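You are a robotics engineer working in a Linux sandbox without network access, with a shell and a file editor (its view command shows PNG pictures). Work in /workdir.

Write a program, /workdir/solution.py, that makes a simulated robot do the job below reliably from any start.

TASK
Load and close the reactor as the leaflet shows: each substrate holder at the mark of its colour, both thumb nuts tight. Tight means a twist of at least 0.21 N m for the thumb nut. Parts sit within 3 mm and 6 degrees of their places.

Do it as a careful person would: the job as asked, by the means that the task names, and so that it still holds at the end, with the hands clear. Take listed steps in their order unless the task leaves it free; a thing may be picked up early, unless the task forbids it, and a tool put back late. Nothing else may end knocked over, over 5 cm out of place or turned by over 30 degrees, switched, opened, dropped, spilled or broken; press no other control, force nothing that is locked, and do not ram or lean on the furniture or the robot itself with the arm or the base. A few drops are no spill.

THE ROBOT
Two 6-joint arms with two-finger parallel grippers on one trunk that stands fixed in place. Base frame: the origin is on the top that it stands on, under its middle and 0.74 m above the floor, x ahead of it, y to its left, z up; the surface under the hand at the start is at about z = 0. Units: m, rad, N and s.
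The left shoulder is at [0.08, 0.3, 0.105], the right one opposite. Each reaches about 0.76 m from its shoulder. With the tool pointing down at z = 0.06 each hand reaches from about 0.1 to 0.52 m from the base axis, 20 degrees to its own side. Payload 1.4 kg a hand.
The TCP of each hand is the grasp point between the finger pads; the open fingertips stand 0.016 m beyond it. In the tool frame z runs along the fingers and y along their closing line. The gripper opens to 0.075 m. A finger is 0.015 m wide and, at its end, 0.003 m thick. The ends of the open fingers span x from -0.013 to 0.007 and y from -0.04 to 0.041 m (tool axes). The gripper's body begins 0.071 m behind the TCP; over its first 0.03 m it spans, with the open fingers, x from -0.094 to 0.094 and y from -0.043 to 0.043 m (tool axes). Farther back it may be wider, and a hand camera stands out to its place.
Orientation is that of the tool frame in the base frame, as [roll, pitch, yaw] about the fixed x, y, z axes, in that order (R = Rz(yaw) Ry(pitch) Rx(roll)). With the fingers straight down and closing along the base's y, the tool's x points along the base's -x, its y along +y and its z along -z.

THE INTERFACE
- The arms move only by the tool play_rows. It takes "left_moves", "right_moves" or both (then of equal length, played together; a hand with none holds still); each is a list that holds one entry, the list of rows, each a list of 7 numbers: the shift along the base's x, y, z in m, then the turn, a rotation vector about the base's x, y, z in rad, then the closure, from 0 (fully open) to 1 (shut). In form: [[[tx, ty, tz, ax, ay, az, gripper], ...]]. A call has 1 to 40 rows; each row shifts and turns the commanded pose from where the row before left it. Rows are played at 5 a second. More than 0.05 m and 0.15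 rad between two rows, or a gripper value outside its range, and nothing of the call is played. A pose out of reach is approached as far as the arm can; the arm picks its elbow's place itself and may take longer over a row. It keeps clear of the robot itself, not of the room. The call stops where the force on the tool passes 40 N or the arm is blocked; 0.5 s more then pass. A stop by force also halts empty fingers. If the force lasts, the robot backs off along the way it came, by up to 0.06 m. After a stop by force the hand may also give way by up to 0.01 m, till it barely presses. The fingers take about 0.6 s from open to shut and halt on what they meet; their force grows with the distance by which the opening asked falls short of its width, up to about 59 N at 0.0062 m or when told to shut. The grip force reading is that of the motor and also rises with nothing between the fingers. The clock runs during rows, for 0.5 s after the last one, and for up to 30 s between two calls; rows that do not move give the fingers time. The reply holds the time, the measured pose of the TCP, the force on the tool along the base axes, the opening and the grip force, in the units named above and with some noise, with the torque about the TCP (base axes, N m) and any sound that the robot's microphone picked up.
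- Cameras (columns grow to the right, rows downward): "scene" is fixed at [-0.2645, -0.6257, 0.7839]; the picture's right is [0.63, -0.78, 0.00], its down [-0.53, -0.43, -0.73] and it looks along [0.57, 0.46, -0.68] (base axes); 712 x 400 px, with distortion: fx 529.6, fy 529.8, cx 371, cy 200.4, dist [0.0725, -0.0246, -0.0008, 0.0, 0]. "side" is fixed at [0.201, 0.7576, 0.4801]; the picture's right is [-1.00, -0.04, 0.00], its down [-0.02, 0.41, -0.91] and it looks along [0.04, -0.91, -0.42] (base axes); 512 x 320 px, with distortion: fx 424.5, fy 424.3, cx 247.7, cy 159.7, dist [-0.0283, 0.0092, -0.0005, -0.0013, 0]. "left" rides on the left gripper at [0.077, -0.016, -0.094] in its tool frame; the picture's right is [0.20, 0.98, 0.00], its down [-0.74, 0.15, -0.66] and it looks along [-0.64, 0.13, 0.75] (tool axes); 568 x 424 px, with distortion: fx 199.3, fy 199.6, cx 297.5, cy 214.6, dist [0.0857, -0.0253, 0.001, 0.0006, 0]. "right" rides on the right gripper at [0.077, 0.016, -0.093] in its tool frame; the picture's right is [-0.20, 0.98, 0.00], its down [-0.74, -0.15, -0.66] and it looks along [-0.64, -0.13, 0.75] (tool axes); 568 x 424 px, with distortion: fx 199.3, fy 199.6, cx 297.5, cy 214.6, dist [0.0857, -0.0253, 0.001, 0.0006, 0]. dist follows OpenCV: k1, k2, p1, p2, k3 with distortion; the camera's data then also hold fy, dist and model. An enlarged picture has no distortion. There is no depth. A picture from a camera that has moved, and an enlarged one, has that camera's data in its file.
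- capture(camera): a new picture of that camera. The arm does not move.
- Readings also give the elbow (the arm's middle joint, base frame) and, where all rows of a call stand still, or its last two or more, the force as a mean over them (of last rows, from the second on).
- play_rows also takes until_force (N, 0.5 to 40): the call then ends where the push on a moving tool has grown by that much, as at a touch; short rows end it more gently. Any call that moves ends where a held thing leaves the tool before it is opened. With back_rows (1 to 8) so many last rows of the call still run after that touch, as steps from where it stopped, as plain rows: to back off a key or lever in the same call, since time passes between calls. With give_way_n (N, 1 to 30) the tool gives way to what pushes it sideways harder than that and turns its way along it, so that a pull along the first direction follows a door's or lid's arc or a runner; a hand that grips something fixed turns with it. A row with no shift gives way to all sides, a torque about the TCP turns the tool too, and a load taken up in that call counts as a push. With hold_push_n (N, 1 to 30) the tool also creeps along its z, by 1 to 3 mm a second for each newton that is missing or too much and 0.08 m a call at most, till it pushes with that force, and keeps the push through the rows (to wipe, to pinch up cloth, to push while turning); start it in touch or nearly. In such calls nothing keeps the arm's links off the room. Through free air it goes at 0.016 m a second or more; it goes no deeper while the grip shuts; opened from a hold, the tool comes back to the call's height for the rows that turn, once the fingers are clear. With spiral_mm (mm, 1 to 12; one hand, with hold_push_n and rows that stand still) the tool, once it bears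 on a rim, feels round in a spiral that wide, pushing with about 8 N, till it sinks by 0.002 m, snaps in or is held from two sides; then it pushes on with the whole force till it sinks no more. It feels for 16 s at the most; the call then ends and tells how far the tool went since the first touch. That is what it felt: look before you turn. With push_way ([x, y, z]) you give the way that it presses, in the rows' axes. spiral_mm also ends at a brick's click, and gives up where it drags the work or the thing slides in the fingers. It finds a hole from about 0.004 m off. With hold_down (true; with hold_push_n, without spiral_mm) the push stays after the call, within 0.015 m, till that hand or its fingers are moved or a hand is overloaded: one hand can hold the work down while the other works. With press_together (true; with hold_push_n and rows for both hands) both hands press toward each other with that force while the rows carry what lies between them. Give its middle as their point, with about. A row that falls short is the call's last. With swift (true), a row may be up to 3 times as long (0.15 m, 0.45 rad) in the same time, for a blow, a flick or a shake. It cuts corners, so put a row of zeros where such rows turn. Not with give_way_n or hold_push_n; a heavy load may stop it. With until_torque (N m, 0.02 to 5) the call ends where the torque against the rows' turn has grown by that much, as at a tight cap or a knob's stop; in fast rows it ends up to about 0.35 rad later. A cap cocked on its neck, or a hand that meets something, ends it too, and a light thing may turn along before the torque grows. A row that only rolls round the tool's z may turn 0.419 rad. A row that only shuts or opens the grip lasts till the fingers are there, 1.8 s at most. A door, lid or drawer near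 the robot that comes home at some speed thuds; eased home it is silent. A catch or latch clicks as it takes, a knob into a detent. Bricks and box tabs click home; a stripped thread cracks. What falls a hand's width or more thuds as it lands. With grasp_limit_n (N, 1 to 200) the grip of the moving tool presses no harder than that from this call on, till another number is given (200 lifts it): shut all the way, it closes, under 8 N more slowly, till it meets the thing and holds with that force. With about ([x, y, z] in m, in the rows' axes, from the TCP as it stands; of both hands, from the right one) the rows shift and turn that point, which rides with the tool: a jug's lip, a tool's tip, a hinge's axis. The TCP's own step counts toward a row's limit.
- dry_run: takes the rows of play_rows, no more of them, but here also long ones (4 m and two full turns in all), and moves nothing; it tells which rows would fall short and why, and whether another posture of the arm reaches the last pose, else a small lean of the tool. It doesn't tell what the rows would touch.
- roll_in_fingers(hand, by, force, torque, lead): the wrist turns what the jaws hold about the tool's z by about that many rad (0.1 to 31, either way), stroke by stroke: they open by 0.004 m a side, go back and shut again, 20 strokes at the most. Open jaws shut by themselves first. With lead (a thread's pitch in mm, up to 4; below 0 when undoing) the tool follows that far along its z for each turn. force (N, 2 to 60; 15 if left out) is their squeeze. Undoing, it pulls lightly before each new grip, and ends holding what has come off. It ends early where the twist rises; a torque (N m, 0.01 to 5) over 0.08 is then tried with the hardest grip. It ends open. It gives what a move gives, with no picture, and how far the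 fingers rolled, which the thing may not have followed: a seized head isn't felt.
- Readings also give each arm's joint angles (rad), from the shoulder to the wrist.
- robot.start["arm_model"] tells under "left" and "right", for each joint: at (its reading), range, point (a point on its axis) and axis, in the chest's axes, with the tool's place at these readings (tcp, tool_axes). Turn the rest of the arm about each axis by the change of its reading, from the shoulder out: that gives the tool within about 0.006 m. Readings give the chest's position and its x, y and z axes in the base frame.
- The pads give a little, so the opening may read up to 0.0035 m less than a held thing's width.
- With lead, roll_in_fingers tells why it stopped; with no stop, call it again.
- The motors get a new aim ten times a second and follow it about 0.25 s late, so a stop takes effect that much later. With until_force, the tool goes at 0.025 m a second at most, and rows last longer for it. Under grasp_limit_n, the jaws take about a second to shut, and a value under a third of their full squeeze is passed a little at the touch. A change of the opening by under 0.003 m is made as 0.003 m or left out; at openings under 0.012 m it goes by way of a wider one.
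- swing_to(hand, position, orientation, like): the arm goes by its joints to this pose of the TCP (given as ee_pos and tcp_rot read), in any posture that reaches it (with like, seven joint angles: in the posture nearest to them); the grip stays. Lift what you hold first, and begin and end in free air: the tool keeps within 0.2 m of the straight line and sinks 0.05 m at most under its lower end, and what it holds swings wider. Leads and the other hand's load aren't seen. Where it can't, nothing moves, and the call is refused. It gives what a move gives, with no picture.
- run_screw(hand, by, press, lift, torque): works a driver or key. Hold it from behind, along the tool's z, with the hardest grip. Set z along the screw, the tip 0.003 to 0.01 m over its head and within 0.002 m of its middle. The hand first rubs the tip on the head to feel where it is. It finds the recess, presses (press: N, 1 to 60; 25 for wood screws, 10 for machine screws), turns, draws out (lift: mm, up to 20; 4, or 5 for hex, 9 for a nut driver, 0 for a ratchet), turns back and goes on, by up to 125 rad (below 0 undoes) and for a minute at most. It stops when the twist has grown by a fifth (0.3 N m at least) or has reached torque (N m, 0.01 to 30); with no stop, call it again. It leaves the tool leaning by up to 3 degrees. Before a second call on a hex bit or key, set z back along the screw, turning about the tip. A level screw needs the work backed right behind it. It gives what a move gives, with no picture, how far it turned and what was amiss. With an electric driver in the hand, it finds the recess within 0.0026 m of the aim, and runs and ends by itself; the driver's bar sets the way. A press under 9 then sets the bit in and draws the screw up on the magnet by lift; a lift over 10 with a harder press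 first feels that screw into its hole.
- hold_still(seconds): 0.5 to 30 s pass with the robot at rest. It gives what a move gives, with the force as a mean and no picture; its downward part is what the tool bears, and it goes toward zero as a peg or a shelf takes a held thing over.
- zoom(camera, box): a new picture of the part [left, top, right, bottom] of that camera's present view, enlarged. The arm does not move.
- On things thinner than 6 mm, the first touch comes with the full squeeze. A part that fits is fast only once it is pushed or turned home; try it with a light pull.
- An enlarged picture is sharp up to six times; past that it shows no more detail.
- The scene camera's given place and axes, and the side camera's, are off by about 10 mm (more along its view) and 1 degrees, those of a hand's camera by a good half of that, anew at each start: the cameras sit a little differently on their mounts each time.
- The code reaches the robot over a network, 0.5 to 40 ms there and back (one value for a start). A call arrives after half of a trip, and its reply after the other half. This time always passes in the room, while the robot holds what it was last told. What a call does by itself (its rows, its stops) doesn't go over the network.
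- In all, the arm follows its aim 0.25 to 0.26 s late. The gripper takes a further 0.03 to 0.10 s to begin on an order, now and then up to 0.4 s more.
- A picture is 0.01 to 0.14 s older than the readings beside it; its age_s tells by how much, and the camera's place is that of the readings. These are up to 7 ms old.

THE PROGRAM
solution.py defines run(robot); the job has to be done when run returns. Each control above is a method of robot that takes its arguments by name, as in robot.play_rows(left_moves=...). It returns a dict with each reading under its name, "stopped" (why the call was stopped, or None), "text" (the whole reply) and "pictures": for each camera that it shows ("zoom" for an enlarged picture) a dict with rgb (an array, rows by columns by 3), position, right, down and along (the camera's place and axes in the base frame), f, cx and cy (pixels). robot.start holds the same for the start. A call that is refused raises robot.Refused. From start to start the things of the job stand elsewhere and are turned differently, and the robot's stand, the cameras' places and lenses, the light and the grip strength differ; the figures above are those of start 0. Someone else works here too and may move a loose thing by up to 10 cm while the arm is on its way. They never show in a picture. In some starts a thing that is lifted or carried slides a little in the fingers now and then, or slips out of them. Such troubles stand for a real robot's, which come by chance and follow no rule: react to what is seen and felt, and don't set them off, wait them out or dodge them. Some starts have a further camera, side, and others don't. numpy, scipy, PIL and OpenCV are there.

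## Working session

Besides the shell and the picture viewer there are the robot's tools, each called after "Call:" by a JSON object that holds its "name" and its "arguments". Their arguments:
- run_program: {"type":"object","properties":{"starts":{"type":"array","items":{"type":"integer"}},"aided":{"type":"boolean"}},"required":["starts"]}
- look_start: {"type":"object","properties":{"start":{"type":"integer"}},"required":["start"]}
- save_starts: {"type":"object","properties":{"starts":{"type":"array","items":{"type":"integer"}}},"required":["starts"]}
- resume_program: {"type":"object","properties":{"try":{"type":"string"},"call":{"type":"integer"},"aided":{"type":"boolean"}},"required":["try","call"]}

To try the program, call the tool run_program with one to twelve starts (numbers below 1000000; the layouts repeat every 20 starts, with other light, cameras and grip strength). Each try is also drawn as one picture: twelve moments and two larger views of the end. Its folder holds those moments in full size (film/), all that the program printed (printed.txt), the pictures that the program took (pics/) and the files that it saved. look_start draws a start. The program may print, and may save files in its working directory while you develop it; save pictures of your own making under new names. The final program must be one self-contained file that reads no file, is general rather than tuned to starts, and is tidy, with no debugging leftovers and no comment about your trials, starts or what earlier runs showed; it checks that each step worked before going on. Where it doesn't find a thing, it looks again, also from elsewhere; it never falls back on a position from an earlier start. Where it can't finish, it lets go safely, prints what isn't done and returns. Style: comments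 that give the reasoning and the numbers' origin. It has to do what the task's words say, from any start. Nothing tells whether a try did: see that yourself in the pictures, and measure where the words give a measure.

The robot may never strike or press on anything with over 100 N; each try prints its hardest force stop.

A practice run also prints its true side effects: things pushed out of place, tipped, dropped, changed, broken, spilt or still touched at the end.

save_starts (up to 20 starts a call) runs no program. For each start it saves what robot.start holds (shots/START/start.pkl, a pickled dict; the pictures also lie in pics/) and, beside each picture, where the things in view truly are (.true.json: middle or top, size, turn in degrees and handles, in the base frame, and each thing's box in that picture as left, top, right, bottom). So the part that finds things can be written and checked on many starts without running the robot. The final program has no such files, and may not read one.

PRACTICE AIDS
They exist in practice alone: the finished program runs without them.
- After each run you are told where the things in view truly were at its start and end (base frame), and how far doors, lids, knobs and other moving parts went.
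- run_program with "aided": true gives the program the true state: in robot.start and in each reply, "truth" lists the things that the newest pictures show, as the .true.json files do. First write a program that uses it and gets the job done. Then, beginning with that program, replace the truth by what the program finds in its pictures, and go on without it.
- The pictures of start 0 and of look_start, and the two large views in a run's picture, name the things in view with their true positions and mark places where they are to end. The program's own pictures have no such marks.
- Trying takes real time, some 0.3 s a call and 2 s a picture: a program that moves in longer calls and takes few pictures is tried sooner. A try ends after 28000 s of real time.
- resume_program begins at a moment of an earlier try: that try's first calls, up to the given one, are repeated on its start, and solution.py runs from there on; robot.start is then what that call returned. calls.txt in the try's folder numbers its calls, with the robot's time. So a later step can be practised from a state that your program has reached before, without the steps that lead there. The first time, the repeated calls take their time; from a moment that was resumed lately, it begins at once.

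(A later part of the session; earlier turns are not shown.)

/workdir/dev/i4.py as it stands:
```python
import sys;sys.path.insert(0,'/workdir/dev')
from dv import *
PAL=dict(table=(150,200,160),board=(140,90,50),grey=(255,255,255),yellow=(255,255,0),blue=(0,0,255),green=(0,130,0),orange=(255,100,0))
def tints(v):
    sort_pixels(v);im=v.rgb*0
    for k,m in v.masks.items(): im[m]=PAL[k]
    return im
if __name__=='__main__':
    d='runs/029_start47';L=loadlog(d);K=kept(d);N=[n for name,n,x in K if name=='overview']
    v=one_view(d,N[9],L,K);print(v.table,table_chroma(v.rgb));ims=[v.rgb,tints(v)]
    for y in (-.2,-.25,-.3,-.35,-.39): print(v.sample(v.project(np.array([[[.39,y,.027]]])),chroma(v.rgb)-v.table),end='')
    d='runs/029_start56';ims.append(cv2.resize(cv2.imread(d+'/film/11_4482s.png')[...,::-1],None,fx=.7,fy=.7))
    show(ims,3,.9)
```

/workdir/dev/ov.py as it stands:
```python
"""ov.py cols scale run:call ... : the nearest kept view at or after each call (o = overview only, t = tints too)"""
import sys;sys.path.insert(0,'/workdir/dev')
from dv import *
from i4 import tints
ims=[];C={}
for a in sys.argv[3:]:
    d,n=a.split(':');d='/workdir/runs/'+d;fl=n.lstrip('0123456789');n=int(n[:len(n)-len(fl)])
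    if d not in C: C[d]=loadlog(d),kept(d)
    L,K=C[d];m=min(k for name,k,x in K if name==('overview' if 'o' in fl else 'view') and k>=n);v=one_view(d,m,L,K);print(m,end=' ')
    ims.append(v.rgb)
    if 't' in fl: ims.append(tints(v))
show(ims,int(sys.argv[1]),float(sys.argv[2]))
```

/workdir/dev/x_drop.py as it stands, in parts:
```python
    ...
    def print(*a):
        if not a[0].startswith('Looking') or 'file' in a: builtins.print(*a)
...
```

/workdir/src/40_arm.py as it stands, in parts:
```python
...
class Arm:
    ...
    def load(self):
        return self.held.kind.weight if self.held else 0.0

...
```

```bash
cd /workdir; sed -n 655,742p runs/034_start133/dbg.txt | cut -c1-170; python - <<'E'
import re
L=open('/workdir/runs/034_start133/calls.txt').read().splitlines()
print('\n'.join(L[598:642]))
E
```

```text
[583 1065s] grip 0.4112 [  -0.69   -0.38    1.97    0.72 -154.4    -3.33]
[585 1080s]   steer 64 left [-2.87 -5.09  0.15 -1.58 -1.47 -9.26] [0.88 0.58 1.03] trim [-5.  3.  3. -6. -2. -8.] F [ 0.1  2.  -4. ] [-0.02  0.05 -0.05]
[586 1082s]   steer 5 left [ -0.75   7.04   6.78 -19.31   0.53   4.87] [ 0.83  0.88 -3.05] trim [-5.  3.  3. -6. -2. -8.] F [ 0.1  2.4 -0.3] [0.17 0.34 0.16]
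[587 1084s]   steer 2 left [ 2.  0.  0. -3. -2.  0.] [-0.28  1.13 -0.14] trim [-5.  3.  3. -6. -2. -8.] F [-0.9  0.1 -4.4] [0.   0.   0.02]
[588 1085s]   fingers 0.05 0.0499 0.1
[589 1087s]   steer 5 left [ 0.01 -0.84 -8.69 12.53  0.    4.01] [-0.11 -0.18  2.23] trim [-5.  3. -3.  2. -2. -8.] F [-1.3 -2.5 -1. ] [ 0.07 -0.04  0.  ]
[591 1090s] bar lines 16 [0.74 0.68 0.67 0.62 0.54 0.54]
[591 1090s]   drop 0.7688 [-0.17 -0.29  0.  ]
[591 1090s] inspected clamp bar [ 239.49 -120.13    3.41] [-0. -0.  1.] 0.8462
[591 1090s] plan clamp bar left cost 0.9106 end 0 lean -10 None
[595 1103s] pick clamp bar 0.8317 [ 1.08  0.95 -0.37 -0.33 -0.62  9.36]
[596 1106s]   steer 7 left [ 0.97 -4.24  0.67  0.28  2.74  4.73] [-0.06 -0.25  1.64] trim [ -5.   4. -17.  10.  -6.  -8.] F [ 0.   1.1 -0.1] [-0.01  0.   -0.04]
[597 1106s] pick clamp bar 0.9402 [ 0.36 -0.59  0.73 -2.05 -3.65 -2.89]
[598 1107s]   steer 3 left [-0.   -1.83 14.67 -9.72  3.98  1.57] [-0.    1.59 -2.91] trim [-5.  4. -7.  3. -4. -8.] F [-0.2 -1.8  0.1] [ 0.02  0.05 -0.08]
[599 1109s]   steer 3 left [-1.    0.17  0.67  2.28  1.98  1.57] [ 0.39  0.94 -0.25] trim [-5.  4. -6.  4. -2. -8.] F [ 0.5 -1.1  0.8] [0.   0.02 0.01]
[600 1110s]   fingers 0 0.0336 55.9
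[600 1110s] gripped 0.0336 [ 0.16  0.55 -0.64 -2.26 -0.28 -1.46]
[600 1110s]  miss [ 68.42 111.87 115.53   1.59   4.09 -92.79] []
[601 1112s]   steer 5 left [ 1.25 -4.3  -1.82 -0.95  1.89  0.25] [ 0.12 -0.97  2.3 ] trim [-5.  1. -7.  7. -2. -8.] F [-0.5  1.4 -6.1] [-0.02  0.02 -0.01]
[603 1117s]   steer 3 left [ -3.28  -6.   -12.25   7.95  -6.22  -0.23] [ 0.29 -0.01  5.28] trim [ -6.   4. -19.  17.  -5. -11.] F [ 0.1 -0.5 -4.1] [ 0.   -0.09  0.03]
[604 1117s] grip 0.8971 [ 1.92 -0.06  0.23  0.52  0.53 -1.79]
[607 1122s] bearings right 0.8388 [-1.83  2.13  0.18 13.08 -6.61  2.58]
[608 1122s] grip 0.9098 [-0.01 -0.01 -0.01  0.39 -0.33 -0.02]
[609 1122s] watch 0.9468 [ 1.7   1.48 -1.69  3.08  5.87 -5.47] from [-0.54 -0.73  0.42] 0.3265
[609 1122s]  miss [  0.4   -2.87  -7.09 -13.9   -8.24   5.83] []
[610 1125s]   steer 3 left [ -0.59  -4.46  10.13 -13.31  -2.73   3.71] [ 0.41 -1.1  -0.84] trim [ -6.   1. -12.  11.  -5.  -9.] F [-1.4  3.  -5.8] [-0.04  0.02 -0.02]
[611 1125s] grip 0.9103 [-0.07 -0.01 -0.04  1.07  0.98 -0.52]
[612 1125s] watch 0.9617 [ 0.8   2.09 -0.4   0.94 -2.57  0.68] from [-0.54 -0.73  0.42] 0.3276
[612 1125s]  miss [-0.24 -3.53 -6.49  3.68  8.96  2.72] []
[612 1125s] NUDGE [-0.43 -3.3   0.   -9.84 -1.95  2.72]
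[613 1128s]   steer 6 left [ 3.    0.    0.   -4.69  6.03  2.9 ] [ 0.49 -1.1  -0.03] trim [ -6.   1. -12.   9.  -1.  -7.] F [-0.5  1.3 -4.2] [-0.03  0.    0.01]
[613 1128s]  miss [ 0.82 -1.32 -6.6  18.18 -2.56  0.86] []
[613 1128s] NUDGE [  0.62  -1.07   0.     4.51 -13.65   0.86]
[614 1130s]   steer 6 left [ -1.     0.     0.   -10.69  -0.81  -0.98] [ 1.86 -1.84  0.02] trim [ -6.   1. -12.   4.  -1.  -7.] F [-1.4  1.3 -5.9] [-0.03  0.05  0.01]
[614 1130s]  miss [ 2.17 -2.22 -6.59 13.77 -6.54 -0.21] []
[614 1130s] NUDGE [  1.97  -1.98   0.     0.06 -17.65  -0.21]
[615 1132s]   steer 6 left [-2.    0.    0.    5.33 -2.55 -1.47] [-0.48  1.29  0.  ] trim [ -6.   1. -12.  10.  -3.  -7.] F [-1.3  0.5 -5.1] [-0.01  0.01 -0.03]
[615 1132s]  miss [-0.37  1.11 -6.6  23.93  6.4   0.37] []
[615 1132s] NUDGE [-0.56  1.35  0.   10.34 -4.57  0.37]
[616 1134s]   steer 6 left [ 3.    2.   -7.   -4.62  1.21 -2.05] [ 0.88 -2.55  0.99] trim [ -6.   1. -12.   8.  -2.  -7.] F [ 2.5 -2.6 -2.6] [0.02 0.06 0.01]
[616 1134s]  miss [ 1.2  -2.91 -5.57 11.91 -2.36 -4.99] []
[616 1134s] NUDGE [  1.04  -2.72   0.     0.33 -11.76  -4.99]
[617 1137s]   steer 6 left [ 2.    0.   -7.    3.29  1.11 -1.03] [-0.09 -0.81  1.74] trim [ -6.   1. -12.  12.  -1.  -8.] F [ 0.6 -1.3 -3.7] [-0.02  0.    0.03]
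[617 1137s]  miss [ 0.16 -1.07 -3.89 21.26 -3.02 -2.73] []
[617 1137s] NUDGE [ 0.06 -0.94  0.   13.23 -9.57 -2.73]
[618 1139s]   steer 6 left [ 0.    2.   -6.   -2.   -2.51  3.87] [ 0.68 -1.77  0.78] trim [ -6.   1. -12.  13.  -3.  -5.] F [ 3.3 -3.6 -3.1] [ 0.01 -0.03  0.03]
[618 1139s]  miss [ 0.82 -2.03 -3.14 18.71 -5.03  3.29] []
[618 1139s] NUDGE [  0.75  -1.94   0.    12.22 -10.32   3.29]
[619 1142s]   steer 6 left [ 0.   -2.    0.   -8.5   4.37 -0.18] [ 1.83 -1.11  0.73] trim [ -6.   1. -12.   8.  -0.  -5.] F [ 0.3  0.4 -4. ] [-0.03  0.07  0.  ]
[619 1142s]  miss [  2.08  -1.27  -2.45  21.24 -12.73   0.49] []
[620 1143s]   steer 3 left [ 3.67  1.65 -6.45 -3.45  0.63 -2.05] [ 0.34 -2.46  0.98] trim [ -4.   2. -16.   7.  -0.  -7.] F [-0.2  0.5 -4.8] [ 0.    0.01 -0.01]
[621 1143s] grip 0.9317 [-0.14 -0.01 -0.05  1.4   0.44 -0.35]
[622 1143s] watch 0.938 [ 1.27  0.89 -0.5   1.87 -2.97  0.87] from [-0.54 -0.72  0.43] 0.3284
[622 1143s]  miss [-0.81 -3.56 -4.59  5.73  6.14 -6.43] []
[623 1145s]   steer 3 left [ 1.59  1.34 -1.76 -1.37 -1.06  0.45] [-0.19 -1.08 -0.06] trim [ -3.   2. -17.   7.  -0.  -7.] F [-0.9  1.3 -5.6] [0.01 0.01 0.03]
[624 1145s] grip 0.9312 [-0.07  0.02 -0.17  1.55  4.26 -0.41]
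[625 1145s] watch 0.9471 [ 0.19  1.04 -0.53  1.9  -4.94  2.17] from [-0.54 -0.72  0.43] 0.3268
[625 1145s]  miss [-0.28 -2.37 -5.72  7.37 10.34 -3.62] []
[625 1145s] NUDGE [-0.44 -2.17  0.   -4.55  0.83 -3.62]
[626 1148s]   steer 6 left [ 0.    2.    1.   -6.43  0.29 -1.91] [ 0.99 -1.02 -0.98] trim [ -3.   2. -17.   5.  -0.  -8.] F [ 0.8  0.4 -4.9] [0.02 0.07 0.01]
[626 1148s]  miss [ 1.22 -1.29 -6.75 15.03  3.85 -1.84] []
[626 1148s] NUDGE [ 1.02 -1.04  0.    0.96 -7.38 -1.84]
[627 1150s]   steer 6 left [ 0.    0.    2.   -0.58  0.36  3.06] [-0.18  0.13 -0.5 ] trim [ -3.   2. -17.   7.  -0.  -6.] F [-0.5  0.7 -5.4] [-0.06  0.02 -0.04]
[627 1150s]  miss [ 0.02 -0.12 -7.27 19.76  8.74  3.23] []
[627 1150s]  miss [ 0.02 -0.12 -7.27 19.76  8.74  3.23] []
[627 1150s] DIP 0
[628 1152s]   steer 4 left [ 3.   11.92  2.   -2.    0.    0.  ] [-0.64 -0.96 -5.01] trim [ -3.   2. -17.   7.  -0.  -6.] F [-2.1  2.6 -6.6] [-0.05  0.   -0.02]
[629 1152s] grip 0.8905 [  0.13  -0.01   0.23   0.61 -10.81  -0.1 ]
[630 1152s] watch 0.9601 [-0.61  0.21 -1.38  9.01  2.36 -1.65] from [-0.54 -0.71  0.45] 0.33
[630 1152s]  miss [-0.57 -0.99  3.61 -2.82 -1.28  1.38] []
[630 1152s] PUSH 3
[631 1156s]   steer 17 left [ -0.42   9.26  14.1  -12.21  -1.09   4.09] [ 0.12 -0.2  -7.01] trim [ -3.   2. -17.   7.  -0.  -6.] F [0.8 0.7 1.7] [-0.04 -0.05 -0.02]
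[632 1156s] grip 0.8842 [-0.06  0.02 -0.08 -0.02 15.12  0.24]
[633 1156s] watch 0.9618 [ 0.97  1.31  0.91 -1.33 -1.49  2.18] from [-0.54 -0.71  0.45] 0.3305
[633 1156s]  miss [-1.03 -1.39  3.61  0.09 -2.7   2.5 ] []
[634 1158s]   steer 2 left [ 1.  1.  0. -1.  1.  0.] [-0.01 -0.34 -0.39] trim [ -3.   2. -17.   7.  -0.  -6.] F [ 0.7  0.2 -4.1] [-0.04  0.01  0.  ]
[635 1158s] grip 0.9049 [-0.   -0.02 -0.01  0.09 -0.1   0.15]
[636 1158s] watch 0.9594 [ 0.39  0.44 -0.83  2.56 -1.21  0.62] from [-0.54 -0.71  0.45] 0.3314
[637 1160s]   fingers 0.041 0.0406 1
[638 1162s]   steer 5 left [-2.93 11.01 -1.61  2.56 -0.35 -1.9 ] [ 1.17  0.58 -3.73] trim [ -3.  10. -18.   9.  -0.  -6.] F [ 1.9 -1.8  1.3] [ 0.05  0.   -0.02]
[640 1162s] bearings right 0.8175 [ 0.58 -0.24 -0.16  0.9  -0.4  -0.04]
[640 1162s] SEAT clamp bar 0.5 inf [ 45.84 -32.17 -15.53   1.32  -0.31   7.78]
[644 1171s] bearings right 0.8841 [ 0.12 -0.96 -0.26  6.02 -5.88 -7.43]
[644 1171s] SEAT clamp bar 0.5 inf [ 45.84 -32.17 -15.53   1.32  -0.31   7.78]
[647 1178s] bearings right 0.7955 [  0.2    2.4    0.04  29.68 -11.39   6.02]
[647 1178s] SEAT clamp bar 0.5 inf [ 45.84 -32.17 -15.53   1.32  -0.31   7.78]
[647 1178s] TROUBLE the clamp bar is not in its place work>advance>move_part>check_place
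[648 1180s]   steer 2 left [ 2.  0. -1.  0. -1.  2.] [ 0.54 -0.42  0.27] trim [ -2.  13. -12.   9.  -0.  -5.] F [ 0.5 -1.5 -0.3] [ 0.02 -0.03  0.02]
599 1109.0 s play_rows
600 1110.3 s play_rows
601 1112.5 s play_rows
602 1115.7 s play_rows
603 1117.4 s play_rows
604 1117.4 s zoom
605 1122.1 s play_rows
606 1122.2 s zoom
607 1122.2 s zoom
608 1123.0 s zoom
609 1123.0 s zoom
610 1125.0 s play_rows
611 1125.0 s zoom
612 1125.1 s zoom
613 1127.5 s play_rows
614 1129.8 s play_rows
615 1132.1 s play_rows
616 1134.5 s play_rows
617 1136.8 s play_rows
618 1139.1 s play_rows
619 1141.5 s play_rows
620 1143.2 s play_rows
621 1143.2 s zoom
622 1143.3 s zoom
623 1145.0 s play_rows
624 1145.1 s zoom
625 1145.1 s zoom
626 1147.5 s play_rows
627 1149.8 s play_rows
628 1151.8 s play_rows
629 1151.8 s zoom
630 1151.9 s zoom
631 1156.5 s play_rows
632 1156.5 s zoom
633 1156.5 s zoom
634 1158.1 s play_rows
635 1158.1 s zoom
636 1158.2 s zoom
637 1159.5 s play_rows
638 1161.8 s play_rows
639 1161.8 s zoom
640 1161.9 s zoom
641 1166.6 s play_rows
642 1171.3 s play_rows
```

```bash
cd /workdir; python dev/ov.py 2 0.8 034_start133:625o 034_start133:636o 034_start133:635o 034_start133:639o; grep -h "PUSH\|DIP\| miss\|SEAT" runs/034_start133/dbg.txt | awk -F'[][ ]' '$2>=688 && $2<=760' | cut -c1-120 | tail -32
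```

```text
664 664 664 664 [688 1269s]  miss [ 82.18 108.27 115.4    1.48   5.06  -2.4 ] []
[697 1281s]  miss [  0.48   1.62 -12.79   6.74 -10.24  11.77] []
[700 1284s]  miss [-0.55  0.58 -5.2  10.97  4.33 -2.38] []
[701 1286s]  miss [ 1.06 -1.82 -5.17  2.87 -3.23 -2.28] []
[702 1289s]  miss [ 0.34 -1.15 -5.67  5.52 -0.06 -3.42] []
[703 1291s]  miss [ 0.26 -0.29 -5.72 12.08 -3.78  0.9 ] []
[703 1291s]  miss [ 0.26 -0.29 -5.72 12.08 -3.78  0.9 ] []
[703 1291s] DIP 0
[706 1293s]  miss [ 1.81 -0.13 -0.33  4.24 -5.28  2.95] []
[709 1295s]  miss [ 0.71  0.12 -5.87 22.29  8.02  0.43] []
[710 1297s]  miss [ 0.66 -0.69 -6.35 18.88  9.06 -0.07] []
[711 1300s]  miss [ 1.34 -1.53 -8.08 16.55  7.17 -0.09] []
[712 1302s]  miss [-0.72 -0.22 -9.86 24.3  13.5  -2.04] []
[713 1304s]  miss [ -0.81   0.62 -10.13  28.21  13.3    0.45] []
[716 1306s]  miss [ 0.89 -2.38 -7.52  9.45  5.99 -0.56] []
[717 1309s]  miss [ 0.91 -2.19 -6.8  12.56  2.17 -1.76] []
[718 1311s]  miss [ 0.19 -0.79 -8.58 21.72  2.01 -2.73] []
[718 1311s]  miss [ 0.19 -0.79 -8.58 21.72  2.01 -2.73] []
[718 1311s] DIP 1
[721 1313s]  miss [  1.02   0.27   6.48 -11.49 -15.58  -1.25] []
[721 1313s] PUSH 0
[724 1315s]  miss [-1.05  0.22 21.26 -6.82 -0.15 -3.85] []
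[724 1315s] PUSH 0
[727 1317s]  miss [-0.53  0.82 24.46 -1.7   3.43  1.17] []
[727 1317s] PUSH 3
[730 1322s]  miss [-0.73  0.47 24.98 -2.45  3.83  2.59] []
[737 1327s] SEAT clamp bar 0.8492 0.6065 [  0.12  -0.1    0.61   4.48 -12.02 -16.81]
[753 1359s]  miss [-11.86 266.55 108.54   0.66  -1.1    0.  ] []
```

View /workdir/pics/m.png

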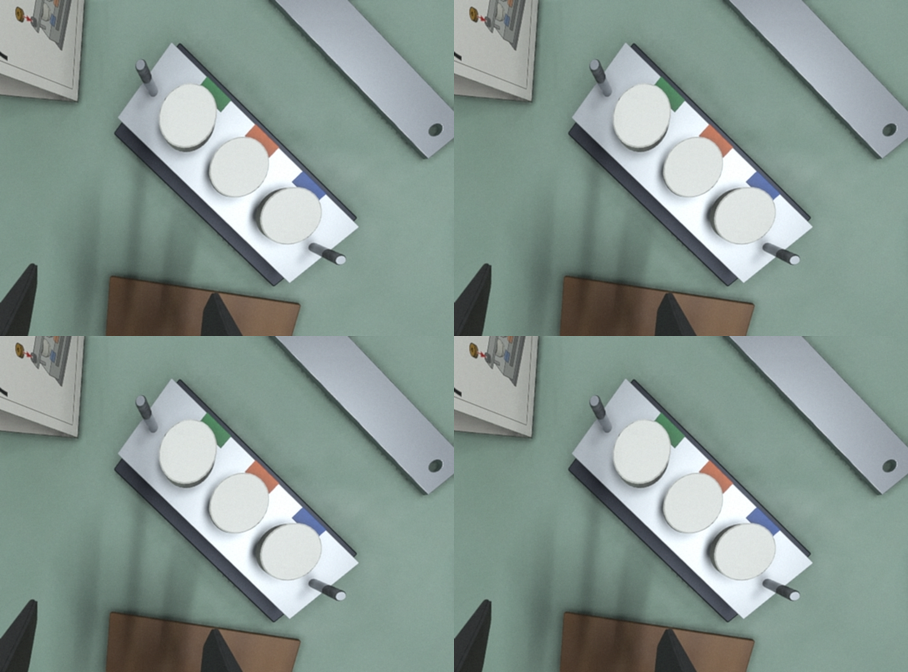

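```bash
cd /workdir; ls runs/034_start133/pics | head -8; ls runs/034_start133/pics | wc -l; ls runs/034_start133/film; cat runs/034_start133/printed.txt | tail -20; python - <<'E'
import pickle
L=pickle.load(open('/workdir/runs/034_start133/log.pkl','rb'))
print(type(L),len(L))
for i in range(625,642):
    e=L[i]
    print(i, type(e), (list(e.keys()) if isinstance(e,dict) else [type(x) for x in e]) if i==625 else '')
E
```

```text
000_left.json
000_left.png
000_right.json
000_right.png
000_scene.json
000_scene.png
000_side.json
000_side.png
1124
00_0s.png
01_58s.png
02_117s.png
03_211s.png
04_337s.png
05_526s.png
06_823s.png
07_1021s.png
08_1265s.png
09_1555s.png
10_1912s.png
11_2250s.png
Looking again: the clamp bar is not where it was.
Looking again: the clamp bar is not in its place.
Looking again: the clamp bar is not in its place.
Looking again: the spring pack has been moved.
Looking again: the right arm stopped: stopped in row 8 (right hand): the held thing left the tool; the commanded pose is now the measured one.
The reactor is loaded and closed.
<class 'tuple'> 5Traceback (most recent call last):
  File "<stdin>", line 5, in <module>
IndexError: tuple index out of range
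```

```bash
cd /workdir; cat src/05_dbg.py; cat src/40_arm.py
```

```text
import pickle, time  #DBG
_dbg_file = [None]  #DBG
_clock = [0, 0]  #DBG
def dbg(*words):  #DBG
    import numpy  #DBG
    numpy.set_printoptions(precision=2, suppress=True, linewidth=220)  #DBG
    if _dbg_file[0] is None: return  #DBG
    print(f'[{_clock[0]} {_clock[1]:.0f}s]', *[f'{w:.4g}' if isinstance(w, float) else w for w in words], file=_dbg_file[0], flush=True)  #DBG
def keep(name, thing):  #DBG
    if _dbg_file[0] is not None:  #DBG
        with open('kept.pkl', 'ab') as f: pickle.dump((name, _clock[0], thing), f)  #DBG
class Log:  #DBG
    def __init__(s, robot):  #DBG
        s._r = robot; s.start = robot.start; s.Refused = robot.Refused; s._f = open('log.pkl', 'wb'); s._n = 0  #DBG
        _dbg_file[0] = open('dbg.txt', 'w'); s.truth = robot.start.get('truth'); s._put('start', {}, robot.start)  #DBG
    def _put(s, name, kw, r):  #DBG
        d = dict(r); d['pictures'] = {c: {k: v for k, v in p.items() if k != 'rgb'} for c, p in r.get('pictures', {}).items()}  #DBG
        _clock[:] = s._n, r.get('time', _clock[1]); s.last = r  #DBG
        if r.get('truth'): s.truth = r['truth']  #DBG
        pickle.dump((s._n, name, kw, d, time.time()), s._f); s._f.flush(); s._n += 1  #DBG
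        extra = [x for x in r['text'].split('\n') if x and not x.startswith(('left_', 'right_', 'time:', 'chest ')) and 'allow a turn' not in x]  #DBG
        if name not in ('zoom', 'capture') and (extra or r.get('stopped')): dbg('REPLY', name, r.get('stopped'), extra)  #DBG
    def __getattr__(s, name):  #DBG
        def f(**kw):  #DBG
            r = getattr(s._r, name)(**kw); s._put(name, kw, r); return r  #DBG
        return f  #DBG
def snapshot(w):  #DBG
    keep('state', dict(arms=[{k: getattr(a, k) for k in ('errors', 'mount', 'command', 'joints', 'closure', 'opening', 'grip', 'trim', 'drift', 'table')} | {'held': w.parts.index(a.held) if a.held else None} for a in w.arms], block=w.block.frame, colours=w.colours, heaps=w.heaps, boards=[(b.shape.corners.max(0), b.frame) for b in w.boards], parts=[(p.kind.name, p.frame, p.colour, p.place) for p in w.parts]))  #DBG
# ---------------------------------------------------------------------------------------------
# The arms
# ---------------------------------------------------------------------------------------------

class Trouble(Exception):
    """A step did not work; the caller looks again and tries anew."""


class NoWay(Trouble):
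    """No clear way was found, and nothing has moved."""


class Missing(Trouble):
    """A part does not show where it was thought to be."""


class Halted(Trouble):
    """The robot ended a move before its last row."""


def turns_about(axis, point, angles):
    """Frames (one for each angle) that turn about base axis 0, 1 or 2 through a point."""
    i, j = (axis + 1) % 3, (axis + 2) % 3
    frames = np.tile(np.eye(4), np.shape(angles) + (1, 1))
    frames[..., i, i] = frames[..., j, j] = np.cos(angles)
    frames[..., j, i] = np.sin(angles)
    frames[..., i, j] = -frames[..., j, i]
    frames[..., :3, 3] = point - frames[..., :3, :3] @ point
    return frames


def spread(frames, points):
    """The points (n x 3) as carried by each of the frames."""
    return np.asarray(points) @ np.swapaxes(frames[..., :3, :3], -1, -2) + frames[..., None, :3, 3]


def squared_up(axes):
    """The rotation matrix nearest to three rounded axes."""
    u, _, v = np.linalg.svd(np.array(axes, float).T)
    return u @ v


def camera_pose(picture):
    """Where the motors put the camera that took the picture."""
    return pose(squared_up([picture[key] for key in ('right', 'down', 'along')]), picture['position'])


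class Linkage:
    """Kinematics of an arm as its motors read it. All methods also take stacks of poses."""

    JOINTS = [0, 1, 3, 4, 5, 6]  # the third of the seven readings is a dummy
    # In this posture the joints' axes lie along the base's z, y, y, y, x and z.
    SQUARE = np.array([0, 0, 1, 1, 1, 0]) * math.pi / 2
    AXES = (2, 1, 1, 1, 0, 2)

    def __init__(self, start, name):
        model = start['arm_model'][name]
        at, points, axes, self.range = (np.array(model[key], float)[self.JOINTS]
                                        for key in ('at', 'point', 'axis', 'range'))
        frame = pose(squared_up(start['chest axes']), start['chest position'])
        self.points, self.signs = np.zeros((6, 3)), np.zeros(6)
        for i in range(6):
            self.points[i] = apply(frame, points[i])
            self.signs[i] = np.sign((frame[:3, :3] @ axes[i])[self.AXES[i]])
            turn = rot(unit(axes[i]) * (self.SQUARE[i] - at[i]))
            frame = frame @ pose(turn, points[i] - turn @ points[i])
        self.square_tool = frame @ pose(squared_up(model['tool_axes']), model['tcp'])
        self.wrist = np.append(self.points[5, :2], self.points[4, 2])  # where the last two axes meet
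        self.bones = np.diff(self.flat(np.vstack([self.points[:4], self.wrist])))

    @staticmethod
    def flat(points):
        """Points in the arm's plane as z + ix, which a turn about y multiplies by exp(i angle)."""
        return points[..., 2] + 1j * points[..., 0]

    def links(self, joints):
        angles = (joints - self.SQUARE) * self.signs
        turns = (turns_about(self.AXES[i], self.points[i], angles[..., i]) for i in range(6))
        return list(itertools.accumulate(turns, np.matmul))

    def forward(self, joints):
        return self.links(joints)[-1] @ self.square_tool

    def backward(self, tools):
        """Joint angles with the elbow up; not a number where the arm is too short."""
        motion = tools @ inverse(self.square_tool)
        wrist = spread(motion, [self.wrist])[..., 0, :] - self.points[0]
        swing = np.arctan2(wrist[..., 1], wrist[..., 0])
        motion = turns_about(2, self.points[0], -swing) @ motion
        pitch = np.arctan2(motion[..., 0, 2], motion[..., 2, 2])
        tilt = -np.arcsin(np.clip(motion[..., 1, 2], -1, 1))
        roll = np.arctan2(motion[..., 1, 0], motion[..., 1, 1])
        _, upper, lower, cuff = self.bones
        aim = self.flat(spread(motion, [self.wrist])[..., 0, :] - self.points[1]) - cuff * np.exp(1j * pitch)
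        cosine = (abs(aim) ** 2 - abs(upper) ** 2 - abs(lower) ** 2) / abs(2 * upper * lower)
        bend = np.arccos(np.clip(cosine, -1, 1)) - np.angle(lower / upper)
        lift = np.angle(aim / (upper + lower * np.exp(1j * bend)))
        angles = np.stack([swing, lift, bend, pitch - lift - bend, tilt, roll], -1)
        return np.where(np.abs(cosine)[..., None] < 1, angles * self.signs + self.SQUARE, np.nan)

    def rates(self, joints, point):
        """Shift of a point on the hand, and the hand's turn, per radian of each joint (6 x 6)."""
        columns = []
        for i, link in enumerate(self.links(joints)):
            axis = link[:3, self.AXES[i]] * self.signs[i]
            columns.append(np.append(np.cross(axis, point - apply(link, self.points[i])), axis))
        return np.array(columns).T

    def spare(self, joints):
        """How far (rad) the arm is from the nearest end of a joint's range, or from losing a degree
        of freedom: at the ends of the third and fifth joints, and with the wrist over its foot."""
        spare = np.minimum(joints - self.range[:, 0], self.range[:, 1] - joints)
        spare[..., [2, 4]] -= 0.25
        pitches = np.cumsum(((joints - self.SQUARE) * self.signs)[..., :4] * [0, 1, 1, 1], -1)
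        wrist = np.exp(1j * pitches) @ self.bones
        return np.nan_to_num(np.minimum(spare.min(-1), np.angle(wrist) - 0.2), nan=-1.0)


PARKED = np.array([-0.7, -0.35, 1.65, 1.45, math.pi / 2, 0])  # drawn back, and swung to its own side


class Arm:
    """One arm with its hand and camera. Poses given to it and by it are true ones: its readings
    are corrected by 18 errors (a zero for each joint, a step of the base, a step of the tool)."""

    ERROR_SPREAD = np.repeat([0.025, 0.05, 8 * MM, 0.006, 1 * MM, 0.005], 3)
    # A sliding joint trails its command by DRAG (rad), on top of a trim for the arm's sag that is
    # learnt as it moves. At rest it sticks harder, and so it starts with a jump of about 0.006 rad.
    DRAG = np.array([4.5, 14, 7, 9.5, 10.5, 6.5]) * 0.001
    STIFFNESS = np.array([80, 80, 80, 10, 10, 10])  # N m per rad

    def __init__(self, robot, name):
        self.robot, self.name = robot, name
        self.linkage = Linkage(robot.start, name)
        self.errors, self.trim = np.zeros(18), np.zeros(6)
        self.drift = np.eye(4)  # what the errors leave unexplained at the place where the hand works
        self.table = None  # its colour in this hand's camera
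        self.closure = 0.0
        self.held, self.grip = None, None  # a part in the fingers, and its pose in the tool's frame
        self.take_readings(robot.start)
        self.command = self.joints
        camera = camera_pose(robot.start['pictures'][name])
        self.mount = self.nominal_mount = inverse(self.linkage.forward(self.joints)) @ camera

    def take_readings(self, reply):
        self.joints = np.array(reply[self.name + '_joint angles'])[Linkage.JOINTS]
        self.opening = reply[self.name + '_width']
        self.force = np.array(reply[self.name + '_contact_force'])
        self.torque = np.array(reply[self.name + '_moment'])
        self.first_picture = None  # since these readings

    def corrections(self):
        return self.drift @ moved(np.eye(4), self.errors[6:12]), moved(np.eye(4), self.errors[12:])

    def tool_at(self, joints):
        base, tip = self.corrections()
        return base @ self.linkage.forward(joints + self.errors[:6]) @ tip

    def joints_for(self, tools):
        base, tip = self.corrections()
        return self.linkage.backward(inverse(base) @ tools @ inverse(tip)) - self.errors[:6]

    def error_rates(self, joints):
        """The camera's step per unit of each error (6 x 18)."""
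        tool = self.tool_at(joints)
        axes, camera = tool[:3, :3], (tool @ self.mount)[:3, 3]
        rates = np.zeros((6, 18))
        rates[:, :6] = self.linkage.rates(joints + self.errors[:6], camera - self.errors[6:9])
        rates[:, 6:12], rates[:, 12:] = np.eye(6), np.kron(np.eye(2), axes)
        rates[:3, 9:12] = np.cross(np.eye(3), camera).T
        rates[:3, 15:] = np.cross(axes.T, camera - tool[:3, 3]).T
        return rates

    @property
    def tool(self):
        return self.tool_at(self.joints)

    @property
    def parked(self):
        return np.abs(self.joints - PARKED).max() < 0.08

    @property
    def load(self):
        return self.held.kind.weight if self.held else 0.0

    def hand(self):
        return Body(hand_shape(max(self.opening, 0.0)), self.tool)

    def balls(self, joints):
        """Centres and radii of balls that enclose the arm: five for its foot and upper arm,
        five for the forearm and wrist, five for the hand and its camera."""
        links, points = self.linkage.links(joints + self.errors[:6]), self.linkage.points
        centres = [spread(links[0], points[:1]), spread(links[1], np.linspace(points[1], points[2], 4)),
                   spread(links[2], np.linspace(points[2], points[3], 5)[1:]),
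                   spread(links[3], [points[4] + 0.015 * EX]),
                   spread(links[5] @ self.linkage.square_tool,
                          [(-0.044, 0, -0.165), (-0.044, 0, -0.115), (-0.044, 0, -0.062),
                           (-0.008, 0, -0.012), self.mount[:3, 3] + [0.006, 0, -0.007]])]
        radii = [0.06, 0.055, 0.04, 0.04, 0.06, 0.045, 0.045, 0.045, 0.05, 0.05, 0.045, 0.045, 0.075, 0.04, 0.025]
        return np.concatenate(centres, axis=-2) + self.errors[6:9], np.array(radii)

    def rows_needed(self, path, shift, turn):
        """For each leg of a path of the joints, the rows it takes at so many metres or radians a row."""
        tools = self.linkage.forward(path)
        steps = np.array([step_between(a, b) for a, b in zip(tools, tools[1:])]).reshape(-1, 2, 3)
        return (np.linalg.norm(steps, axis=2) / [shift, turn]).max(1) + 1e-9

    def play(self, commands, in_touch=False, **options):
        """Command the joint angles in turn, one a row."""
        commands = np.clip(commands, *(self.linkage.range + [0.004, -0.004]).T)
        if (self.linkage.spare(commands) < min(self.linkage.spare(self.command) - 0.03, -0.1)).any():
            raise Trouble(f'the {self.name} arm cannot reach there')
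        corners = np.vstack([self.command, commands])
        commands = np.vstack([np.linspace(a, b, math.ceil(rows) + 1)[1:]
                              for a, b, rows in zip(corners, commands, self.rows_needed(corners, 0.047, 0.143))])
        dragged = [self.joints]
        for command in commands - self.trim - self.load * self.bend(commands):
            dragged.append(np.clip(dragged[-1], command - self.DRAG, command + self.DRAG))
        for first in range(0, len(commands), 40):
            batch = commands[first:first + 40]
            tools = self.linkage.forward(np.vstack([self.command, batch]))
            rows = [step_between(a, b).tolist() + [self.closure] for a, b in zip(tools, tools[1:])]
            reply = self.robot.play_rows(**{self.name + '_moves': [rows]}, **options)
            self.take_readings(reply)
            self.command = batch[-1]
            if reply['stopped'] or 'out of reach' in reply['text'] and np.ptp(corners, axis=0).max() > 0.01:
                self.reset_command()
                raise Halted(f"the {self.name} arm stopped: {reply['stopped'] or 'out of reach'}")
        if not in_touch:
            slid = np.ptp(dragged, axis=0) > 0.003
            self.trim = np.clip(self.trim + 0.7 * slid * (dragged[-1] - self.joints), -0.05, 0.05)
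        return reply

    def reset_command(self):
        """Rows count from the commanded pose, which is not known after a stop.
        A swing to where the arm already is sets it anew."""
        self.trim = np.zeros(6)
        self.command = np.clip(self.joints + self.load * self.bend(self.joints), *(self.linkage.range + [0.02, -0.02]).T)
        tool = self.linkage.forward(self.command)
        dbg('RESET', self.name)  #DBG
        with contextlib.suppress(self.robot.Refused):
            self.take_readings(self.robot.swing_to(
                hand=self.name, position=tool[:3, 3].tolist(), like=np.insert(self.command, 2, 0).tolist(),
                orientation=Rotation.from_matrix(tool[:3, :3]).as_euler('xyz').tolist()))
            dbg('  reset done', (self.command - self.joints) * 1e3)  #DBG

    def follow(self, waypoints):
        """Go through the joint angles, easing in and out, and more slowly with a load."""
        if np.abs(self.trim).max() > 0.04:  # more than sag can explain
            self.reset_command()
        trim, pace, waypoints = self.trim, 0.7 if self.held else 1.0, np.array(waypoints)
        corners = np.vstack([self.command, waypoints + trim + self.load * self.bend(waypoints)])
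        path = np.vstack([np.linspace(a, b, 20) for a, b in zip(corners, corners[1:])])
        rows = np.maximum(self.rows_needed(path, 0.035, 0.135), np.abs(np.diff(path, axis=0)).max(1) / 0.135)
        done = np.append(0, np.cumsum(rows / pace))
        self.drift = np.eye(4)
        shares = np.cumsum([0.4] + [1] * max(0, math.ceil(done[-1] - 1.2)) + [0.6, 0.2, 0])
        self.play(np.array([np.interp(shares / shares[-1] * done[-1], done, joint) for joint in path.T]).T)
        for _ in range(3):  # a wrist joint may still be under way
            if (np.abs(waypoints[-1] - self.joints)[3:] > self.DRAG[3:] + 0.015).any():
                dbg('  waiting', (self.command - self.joints) * 1e3)  #DBG
                self.play([self.command] * 2)
                self.trim[3:] = trim[3:]

    def bend(self, joints):
        """How far each joint gives under one newton that pushes the TCP up."""
        heights = self.linkage.forward(joints[..., None, :] + 1e-6 * np.eye(7, 6))[..., 2, 3]
        return (heights[..., :6] - heights[..., 6:]) / 1e-6 / self.STIFFNESS

    def within_reach(self, tool):
        """Joint angles for the pose, leant outward about the TCP as far as the wrist needs."""
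        across = unit(np.cross(tool[:3, 3] - self.linkage.points[0], UP))
        joints = self.joints_for(np.array([moved(tool, np.append([0, 0, 0], across * lean * DEG))
                                           for lean in range(50)]))
        reached = self.linkage.spare(joints) > 0.025
        if not reached.any():
            raise Trouble(f'the {self.name} arm cannot reach there')
        return joints[reached.argmax()]

    def steer(self, path, in_touch=False, push=0.0, **options):
        """Take the joints along the path, leading each by its drag. At the end the lead is taken
        off, since a joint on the verge of sliding is shaken loose by the next one that moves.
        To push down (N), each joint is led further by as much as that force bends it."""
        path = np.vstack([self.joints, path])
        moving = np.ptp(path, axis=0) > 0.0025
        leads = moving * self.DRAG * np.sign(np.diff(path, axis=0))
        bent = path + (self.load - push) * self.bend(path)
        ready = np.linspace(self.command - self.trim, bent[0] + 0.8 * leads[0], 3)[1:]
        commands = np.vstack([ready, bent[1:] + leads, bent[-1] + leads[-1], bent[-1] + 0.2 * leads[-1]])
        self.play(commands + self.trim, in_touch or push > 0, **options)
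        dbg('  steer', len(path), 'left', (path[-1] - self.joints) * 1e3, step_between(self.tool, self.tool_at(path[-1]))[:3] * 1e3, 'trim', (self.trim * 1e3).round(), 'F', self.force, self.torque)  #DBG

    def relax(self):
        """Stop pushing against whatever the hand touches."""
        self.steer([self.joints], in_touch=True)

    def glide(self, tool, pace=6 * MM, **how):
        """Go straight to the pose at up to pace metres a row."""
        start = self.tool
        step = step_between(start, tool)
        count = math.ceil(max(norm(step[:3]) / pace, norm(step[3:]) / 0.05, 2))
        self.steer([self.within_reach(moved(start, share * step))
                    for share in np.arange(1, count + 1) / count], **how)

    def settle(self, tool, tolerance, patience=4):
        """Go to the pose, and correct until the readings put the TCP that close."""
        for _ in range(patience):
            self.glide(tool)
            if norm(tool[:3, 3] - self.tool[:3, 3]) < tolerance:
                break

    def shift(self, point, step, **how):
        """Move so that a point that rides on the tool makes the step."""
        self.glide(moved(pose(at=point), step) @ pose(at=-point) @ self.tool, **how)

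    def wiggle(self, point, step, push, twist=0.0, sway=0.0):
        """Make the step while twisting to and fro about the vertical through the point, or swaying
        out and back on a spiral. Friction then works against that, and hardly against the push."""
        start, path = pose(at=-point) @ self.tool, []
        for share in np.linspace(0, 1, 17)[1:]:
            aside = rot(UP * 4 * math.pi * share)[:, 0]
            frame = pose(rot(UP * twist * aside[1]), point + sway * math.sin(math.pi * share) * aside)
            path.append(self.within_reach(moved(frame, share * step) @ start))
        self.steer(path, push=push)

    def rates(self, point):
        return self.linkage.rates(self.joints + self.errors[:6], point)

    def nudge(self, point, step, turning):
        """Shift the point level (and turn it about the vertical) by less than the joints' jumps.
        Only the light wrist joints move, and each backs off first, so that it is already sliding
        when it gets to its goal. That repeats to 0.5 mm."""
        rates, change = self.rates(point), np.zeros(6)
        wanted, wrist = ([0, 1, 5], [3, 4, 5]) if turning else ([0, 1], [3, 4])
        change[wrist] = np.linalg.solve(rates[np.ix_(wanted, wrist)], step[wanted])
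        goal = self.joints + change
        back = goal + (np.abs(change) > 0.0012) * np.where(rates[2] > 0.02, 0.018, -0.018)  # never downward
        self.steer(np.vstack([(self.joints + back) / 2, np.linspace(back, goal, 4)]))

    def dip_way(self, point):
        """The point's step for each metre that the shoulder alone lowers it."""
        rate = self.rates(point)[:, 1]
        return rate / -rate[2]

    def dip(self, point, height, depth):
        """Lower the point through a height of free air and then by a depth, by the shoulder alone.
        That lies about as high as the work, so the way is nearly straight down, and friction holds
        all other joints where they are."""
        rate = self.rates(point)[2, 1]
        goal = self.joints[1] - (height + depth) / rate
        for _ in range(3):
            self.steer(self.joints + np.outer([1 / 3, 2 / 3, 1], np.eye(6)[1] * (goal - self.joints[1])), True)
            if (self.joints[1] - goal) * rate < depth + MM:
                break
            self.trim[1] += 0.5 * (goal - self.joints[1])  # a stretched arm sticks harder

    def set_fingers(self, opening, squeeze=200):
        self.closure = float(np.clip(1 - opening / FULL_OPENING, 0, 1))
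        reply = self.play([self.command] * 3, in_touch=True, grasp_limit_n=squeeze)
        dbg('  fingers', opening, self.opening, reply[self.name + '_finger_force'])  #DBG

    def look(self, points=None, margin=0.0):
        """A view from the hand's camera, enlarged to the points and margin metres around them."""
        whole = self.robot.start['pictures'][self.name]
        size = np.array(whole['rgb'].shape[1::-1])
        low, high = np.zeros(2), size
        if points is not None:
            local = apply(inverse(self.tool @ self.mount), points)
            local[:, 2] = np.maximum(local[:, 2], 0.03)
            flat = np.clip(local[:, :2] / local[:, 2:], -1.5, 1.5)
            square = (flat ** 2).sum(1, keepdims=True)
            bulge = 1 + whole['dist'][0] * square + whole['dist'][1] * square ** 2
            pixels = whole['f'] * flat * bulge + [whole['cx'], whole['cy']]
            around = whole['f'] * margin * np.sqrt(1 + square) / local[:, 2:]
            low, high = np.maximum((pixels - around).min(0), 0), np.minimum((pixels + around).max(0), size)
            half = np.maximum(high - low, size / 6) / 2  # past six times there is no more detail
            middle = np.clip((low + high) / 2, half, size - half)
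            low, high = middle - half, middle + half
        box = [int(round(edge)) for edge in (*low, *high)]
        picture = self.robot.zoom(camera=self.name, box=box)['pictures']['zoom']
        # An arm at rest creeps by a millimetre or two a minute, which shows in its camera's given place.
        self.first_picture = self.first_picture or picture
        view = View(picture, self.tool @ self.mount @ inverse(camera_pose(self.first_picture)) @ camera_pose(picture))
        view.hand, view.table = Body(self.hand().shape, view.frame @ inverse(self.mount)), self.table
        keep('view', (self.name, view.frame, view.hand.frame, self.opening, self.table))  #DBG
        return view
```

```bash
cd /workdir; ls runs/034_start133/pics | grep -E "^6[0-7]" | tr '\n' ' '; cat dev/ov.py | head -40
```

```text
600_zoom.json 600_zoom.png 602_zoom.json 602_zoom.png 606_zoom.json 606_zoom.png 607_zoom.json 607_zoom.png 608_zoom.json 608_zoom.png 609_zoom.json 609_zoom.png 610_zoom.json 610_zoom.png 611_zoom.json 611_zoom.png 612_zoom.json 612_zoom.png 613_zoom.json 613_zoom.png 614_zoom.json 614_zoom.png 615_zoom.json 615_zoom.png 616_zoom.json 616_zoom.png 618_zoom.json 618_zoom.png 620_zoom.json 620_zoom.png 621_zoom.json 621_zoom.png 623_zoom.json 623_zoom.png 625_zoom.json 625_zoom.png 626_zoom.json 626_zoom.png 628_zoom.json 628_zoom.png 635_zoom.json 635_zoom.png 644_zoom.json 644_zoom.png 647_zoom.json 647_zoom.png 648_zoom.json 648_zoom.png 650_zoom.json 650_zoom.png 657_zoom.json 657_zoom.png 659_zoom.json 659_zoom.png 660_zoom.json 660_zoom.png 661_zoom.json 661_zoom.png 662_zoom.json 662_zoom.png 664_zoom.json 664_zoom.png 665_zoom.json 665_zoom.png 675_zoom.json 675_zoom.png 676_zoom.json 676_zoom.png 678_zoom.json 678_zoom.png 679_zoom.json 679_zoom.png """ov.py cols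 scale run:call ... : the nearest kept view at or after each call (o = overview only, t = tints too)"""
import sys;sys.path.insert(0,'/workdir/dev')
from dv import *
from i4 import tints
ims=[];C={}
for a in sys.argv[3:]:
    d,n=a.split(':');d='/workdir/runs/'+d;fl=n.lstrip('0123456789');n=int(n[:len(n)-len(fl)])
    if d not in C: C[d]=loadlog(d),kept(d)
    L,K=C[d];m=min(k for name,k,x in K if name==('overview' if 'o' in fl else 'view') and k>=n);v=one_view(d,m,L,K);print(m,end=' ')
    ims.append(v.rgb)
    if 't' in fl: ims.append(tints(v))
show(ims,int(sys.argv[1]),float(sys.argv[2]))
```

```bash
cd /workdir; python dev/ov.py 2 0.9 034_start133:625 034_start133:630 034_start133:636 034_start133:635 034_start133:639 034_start133:640
```

```text
625 630 636 635 639 640 
```

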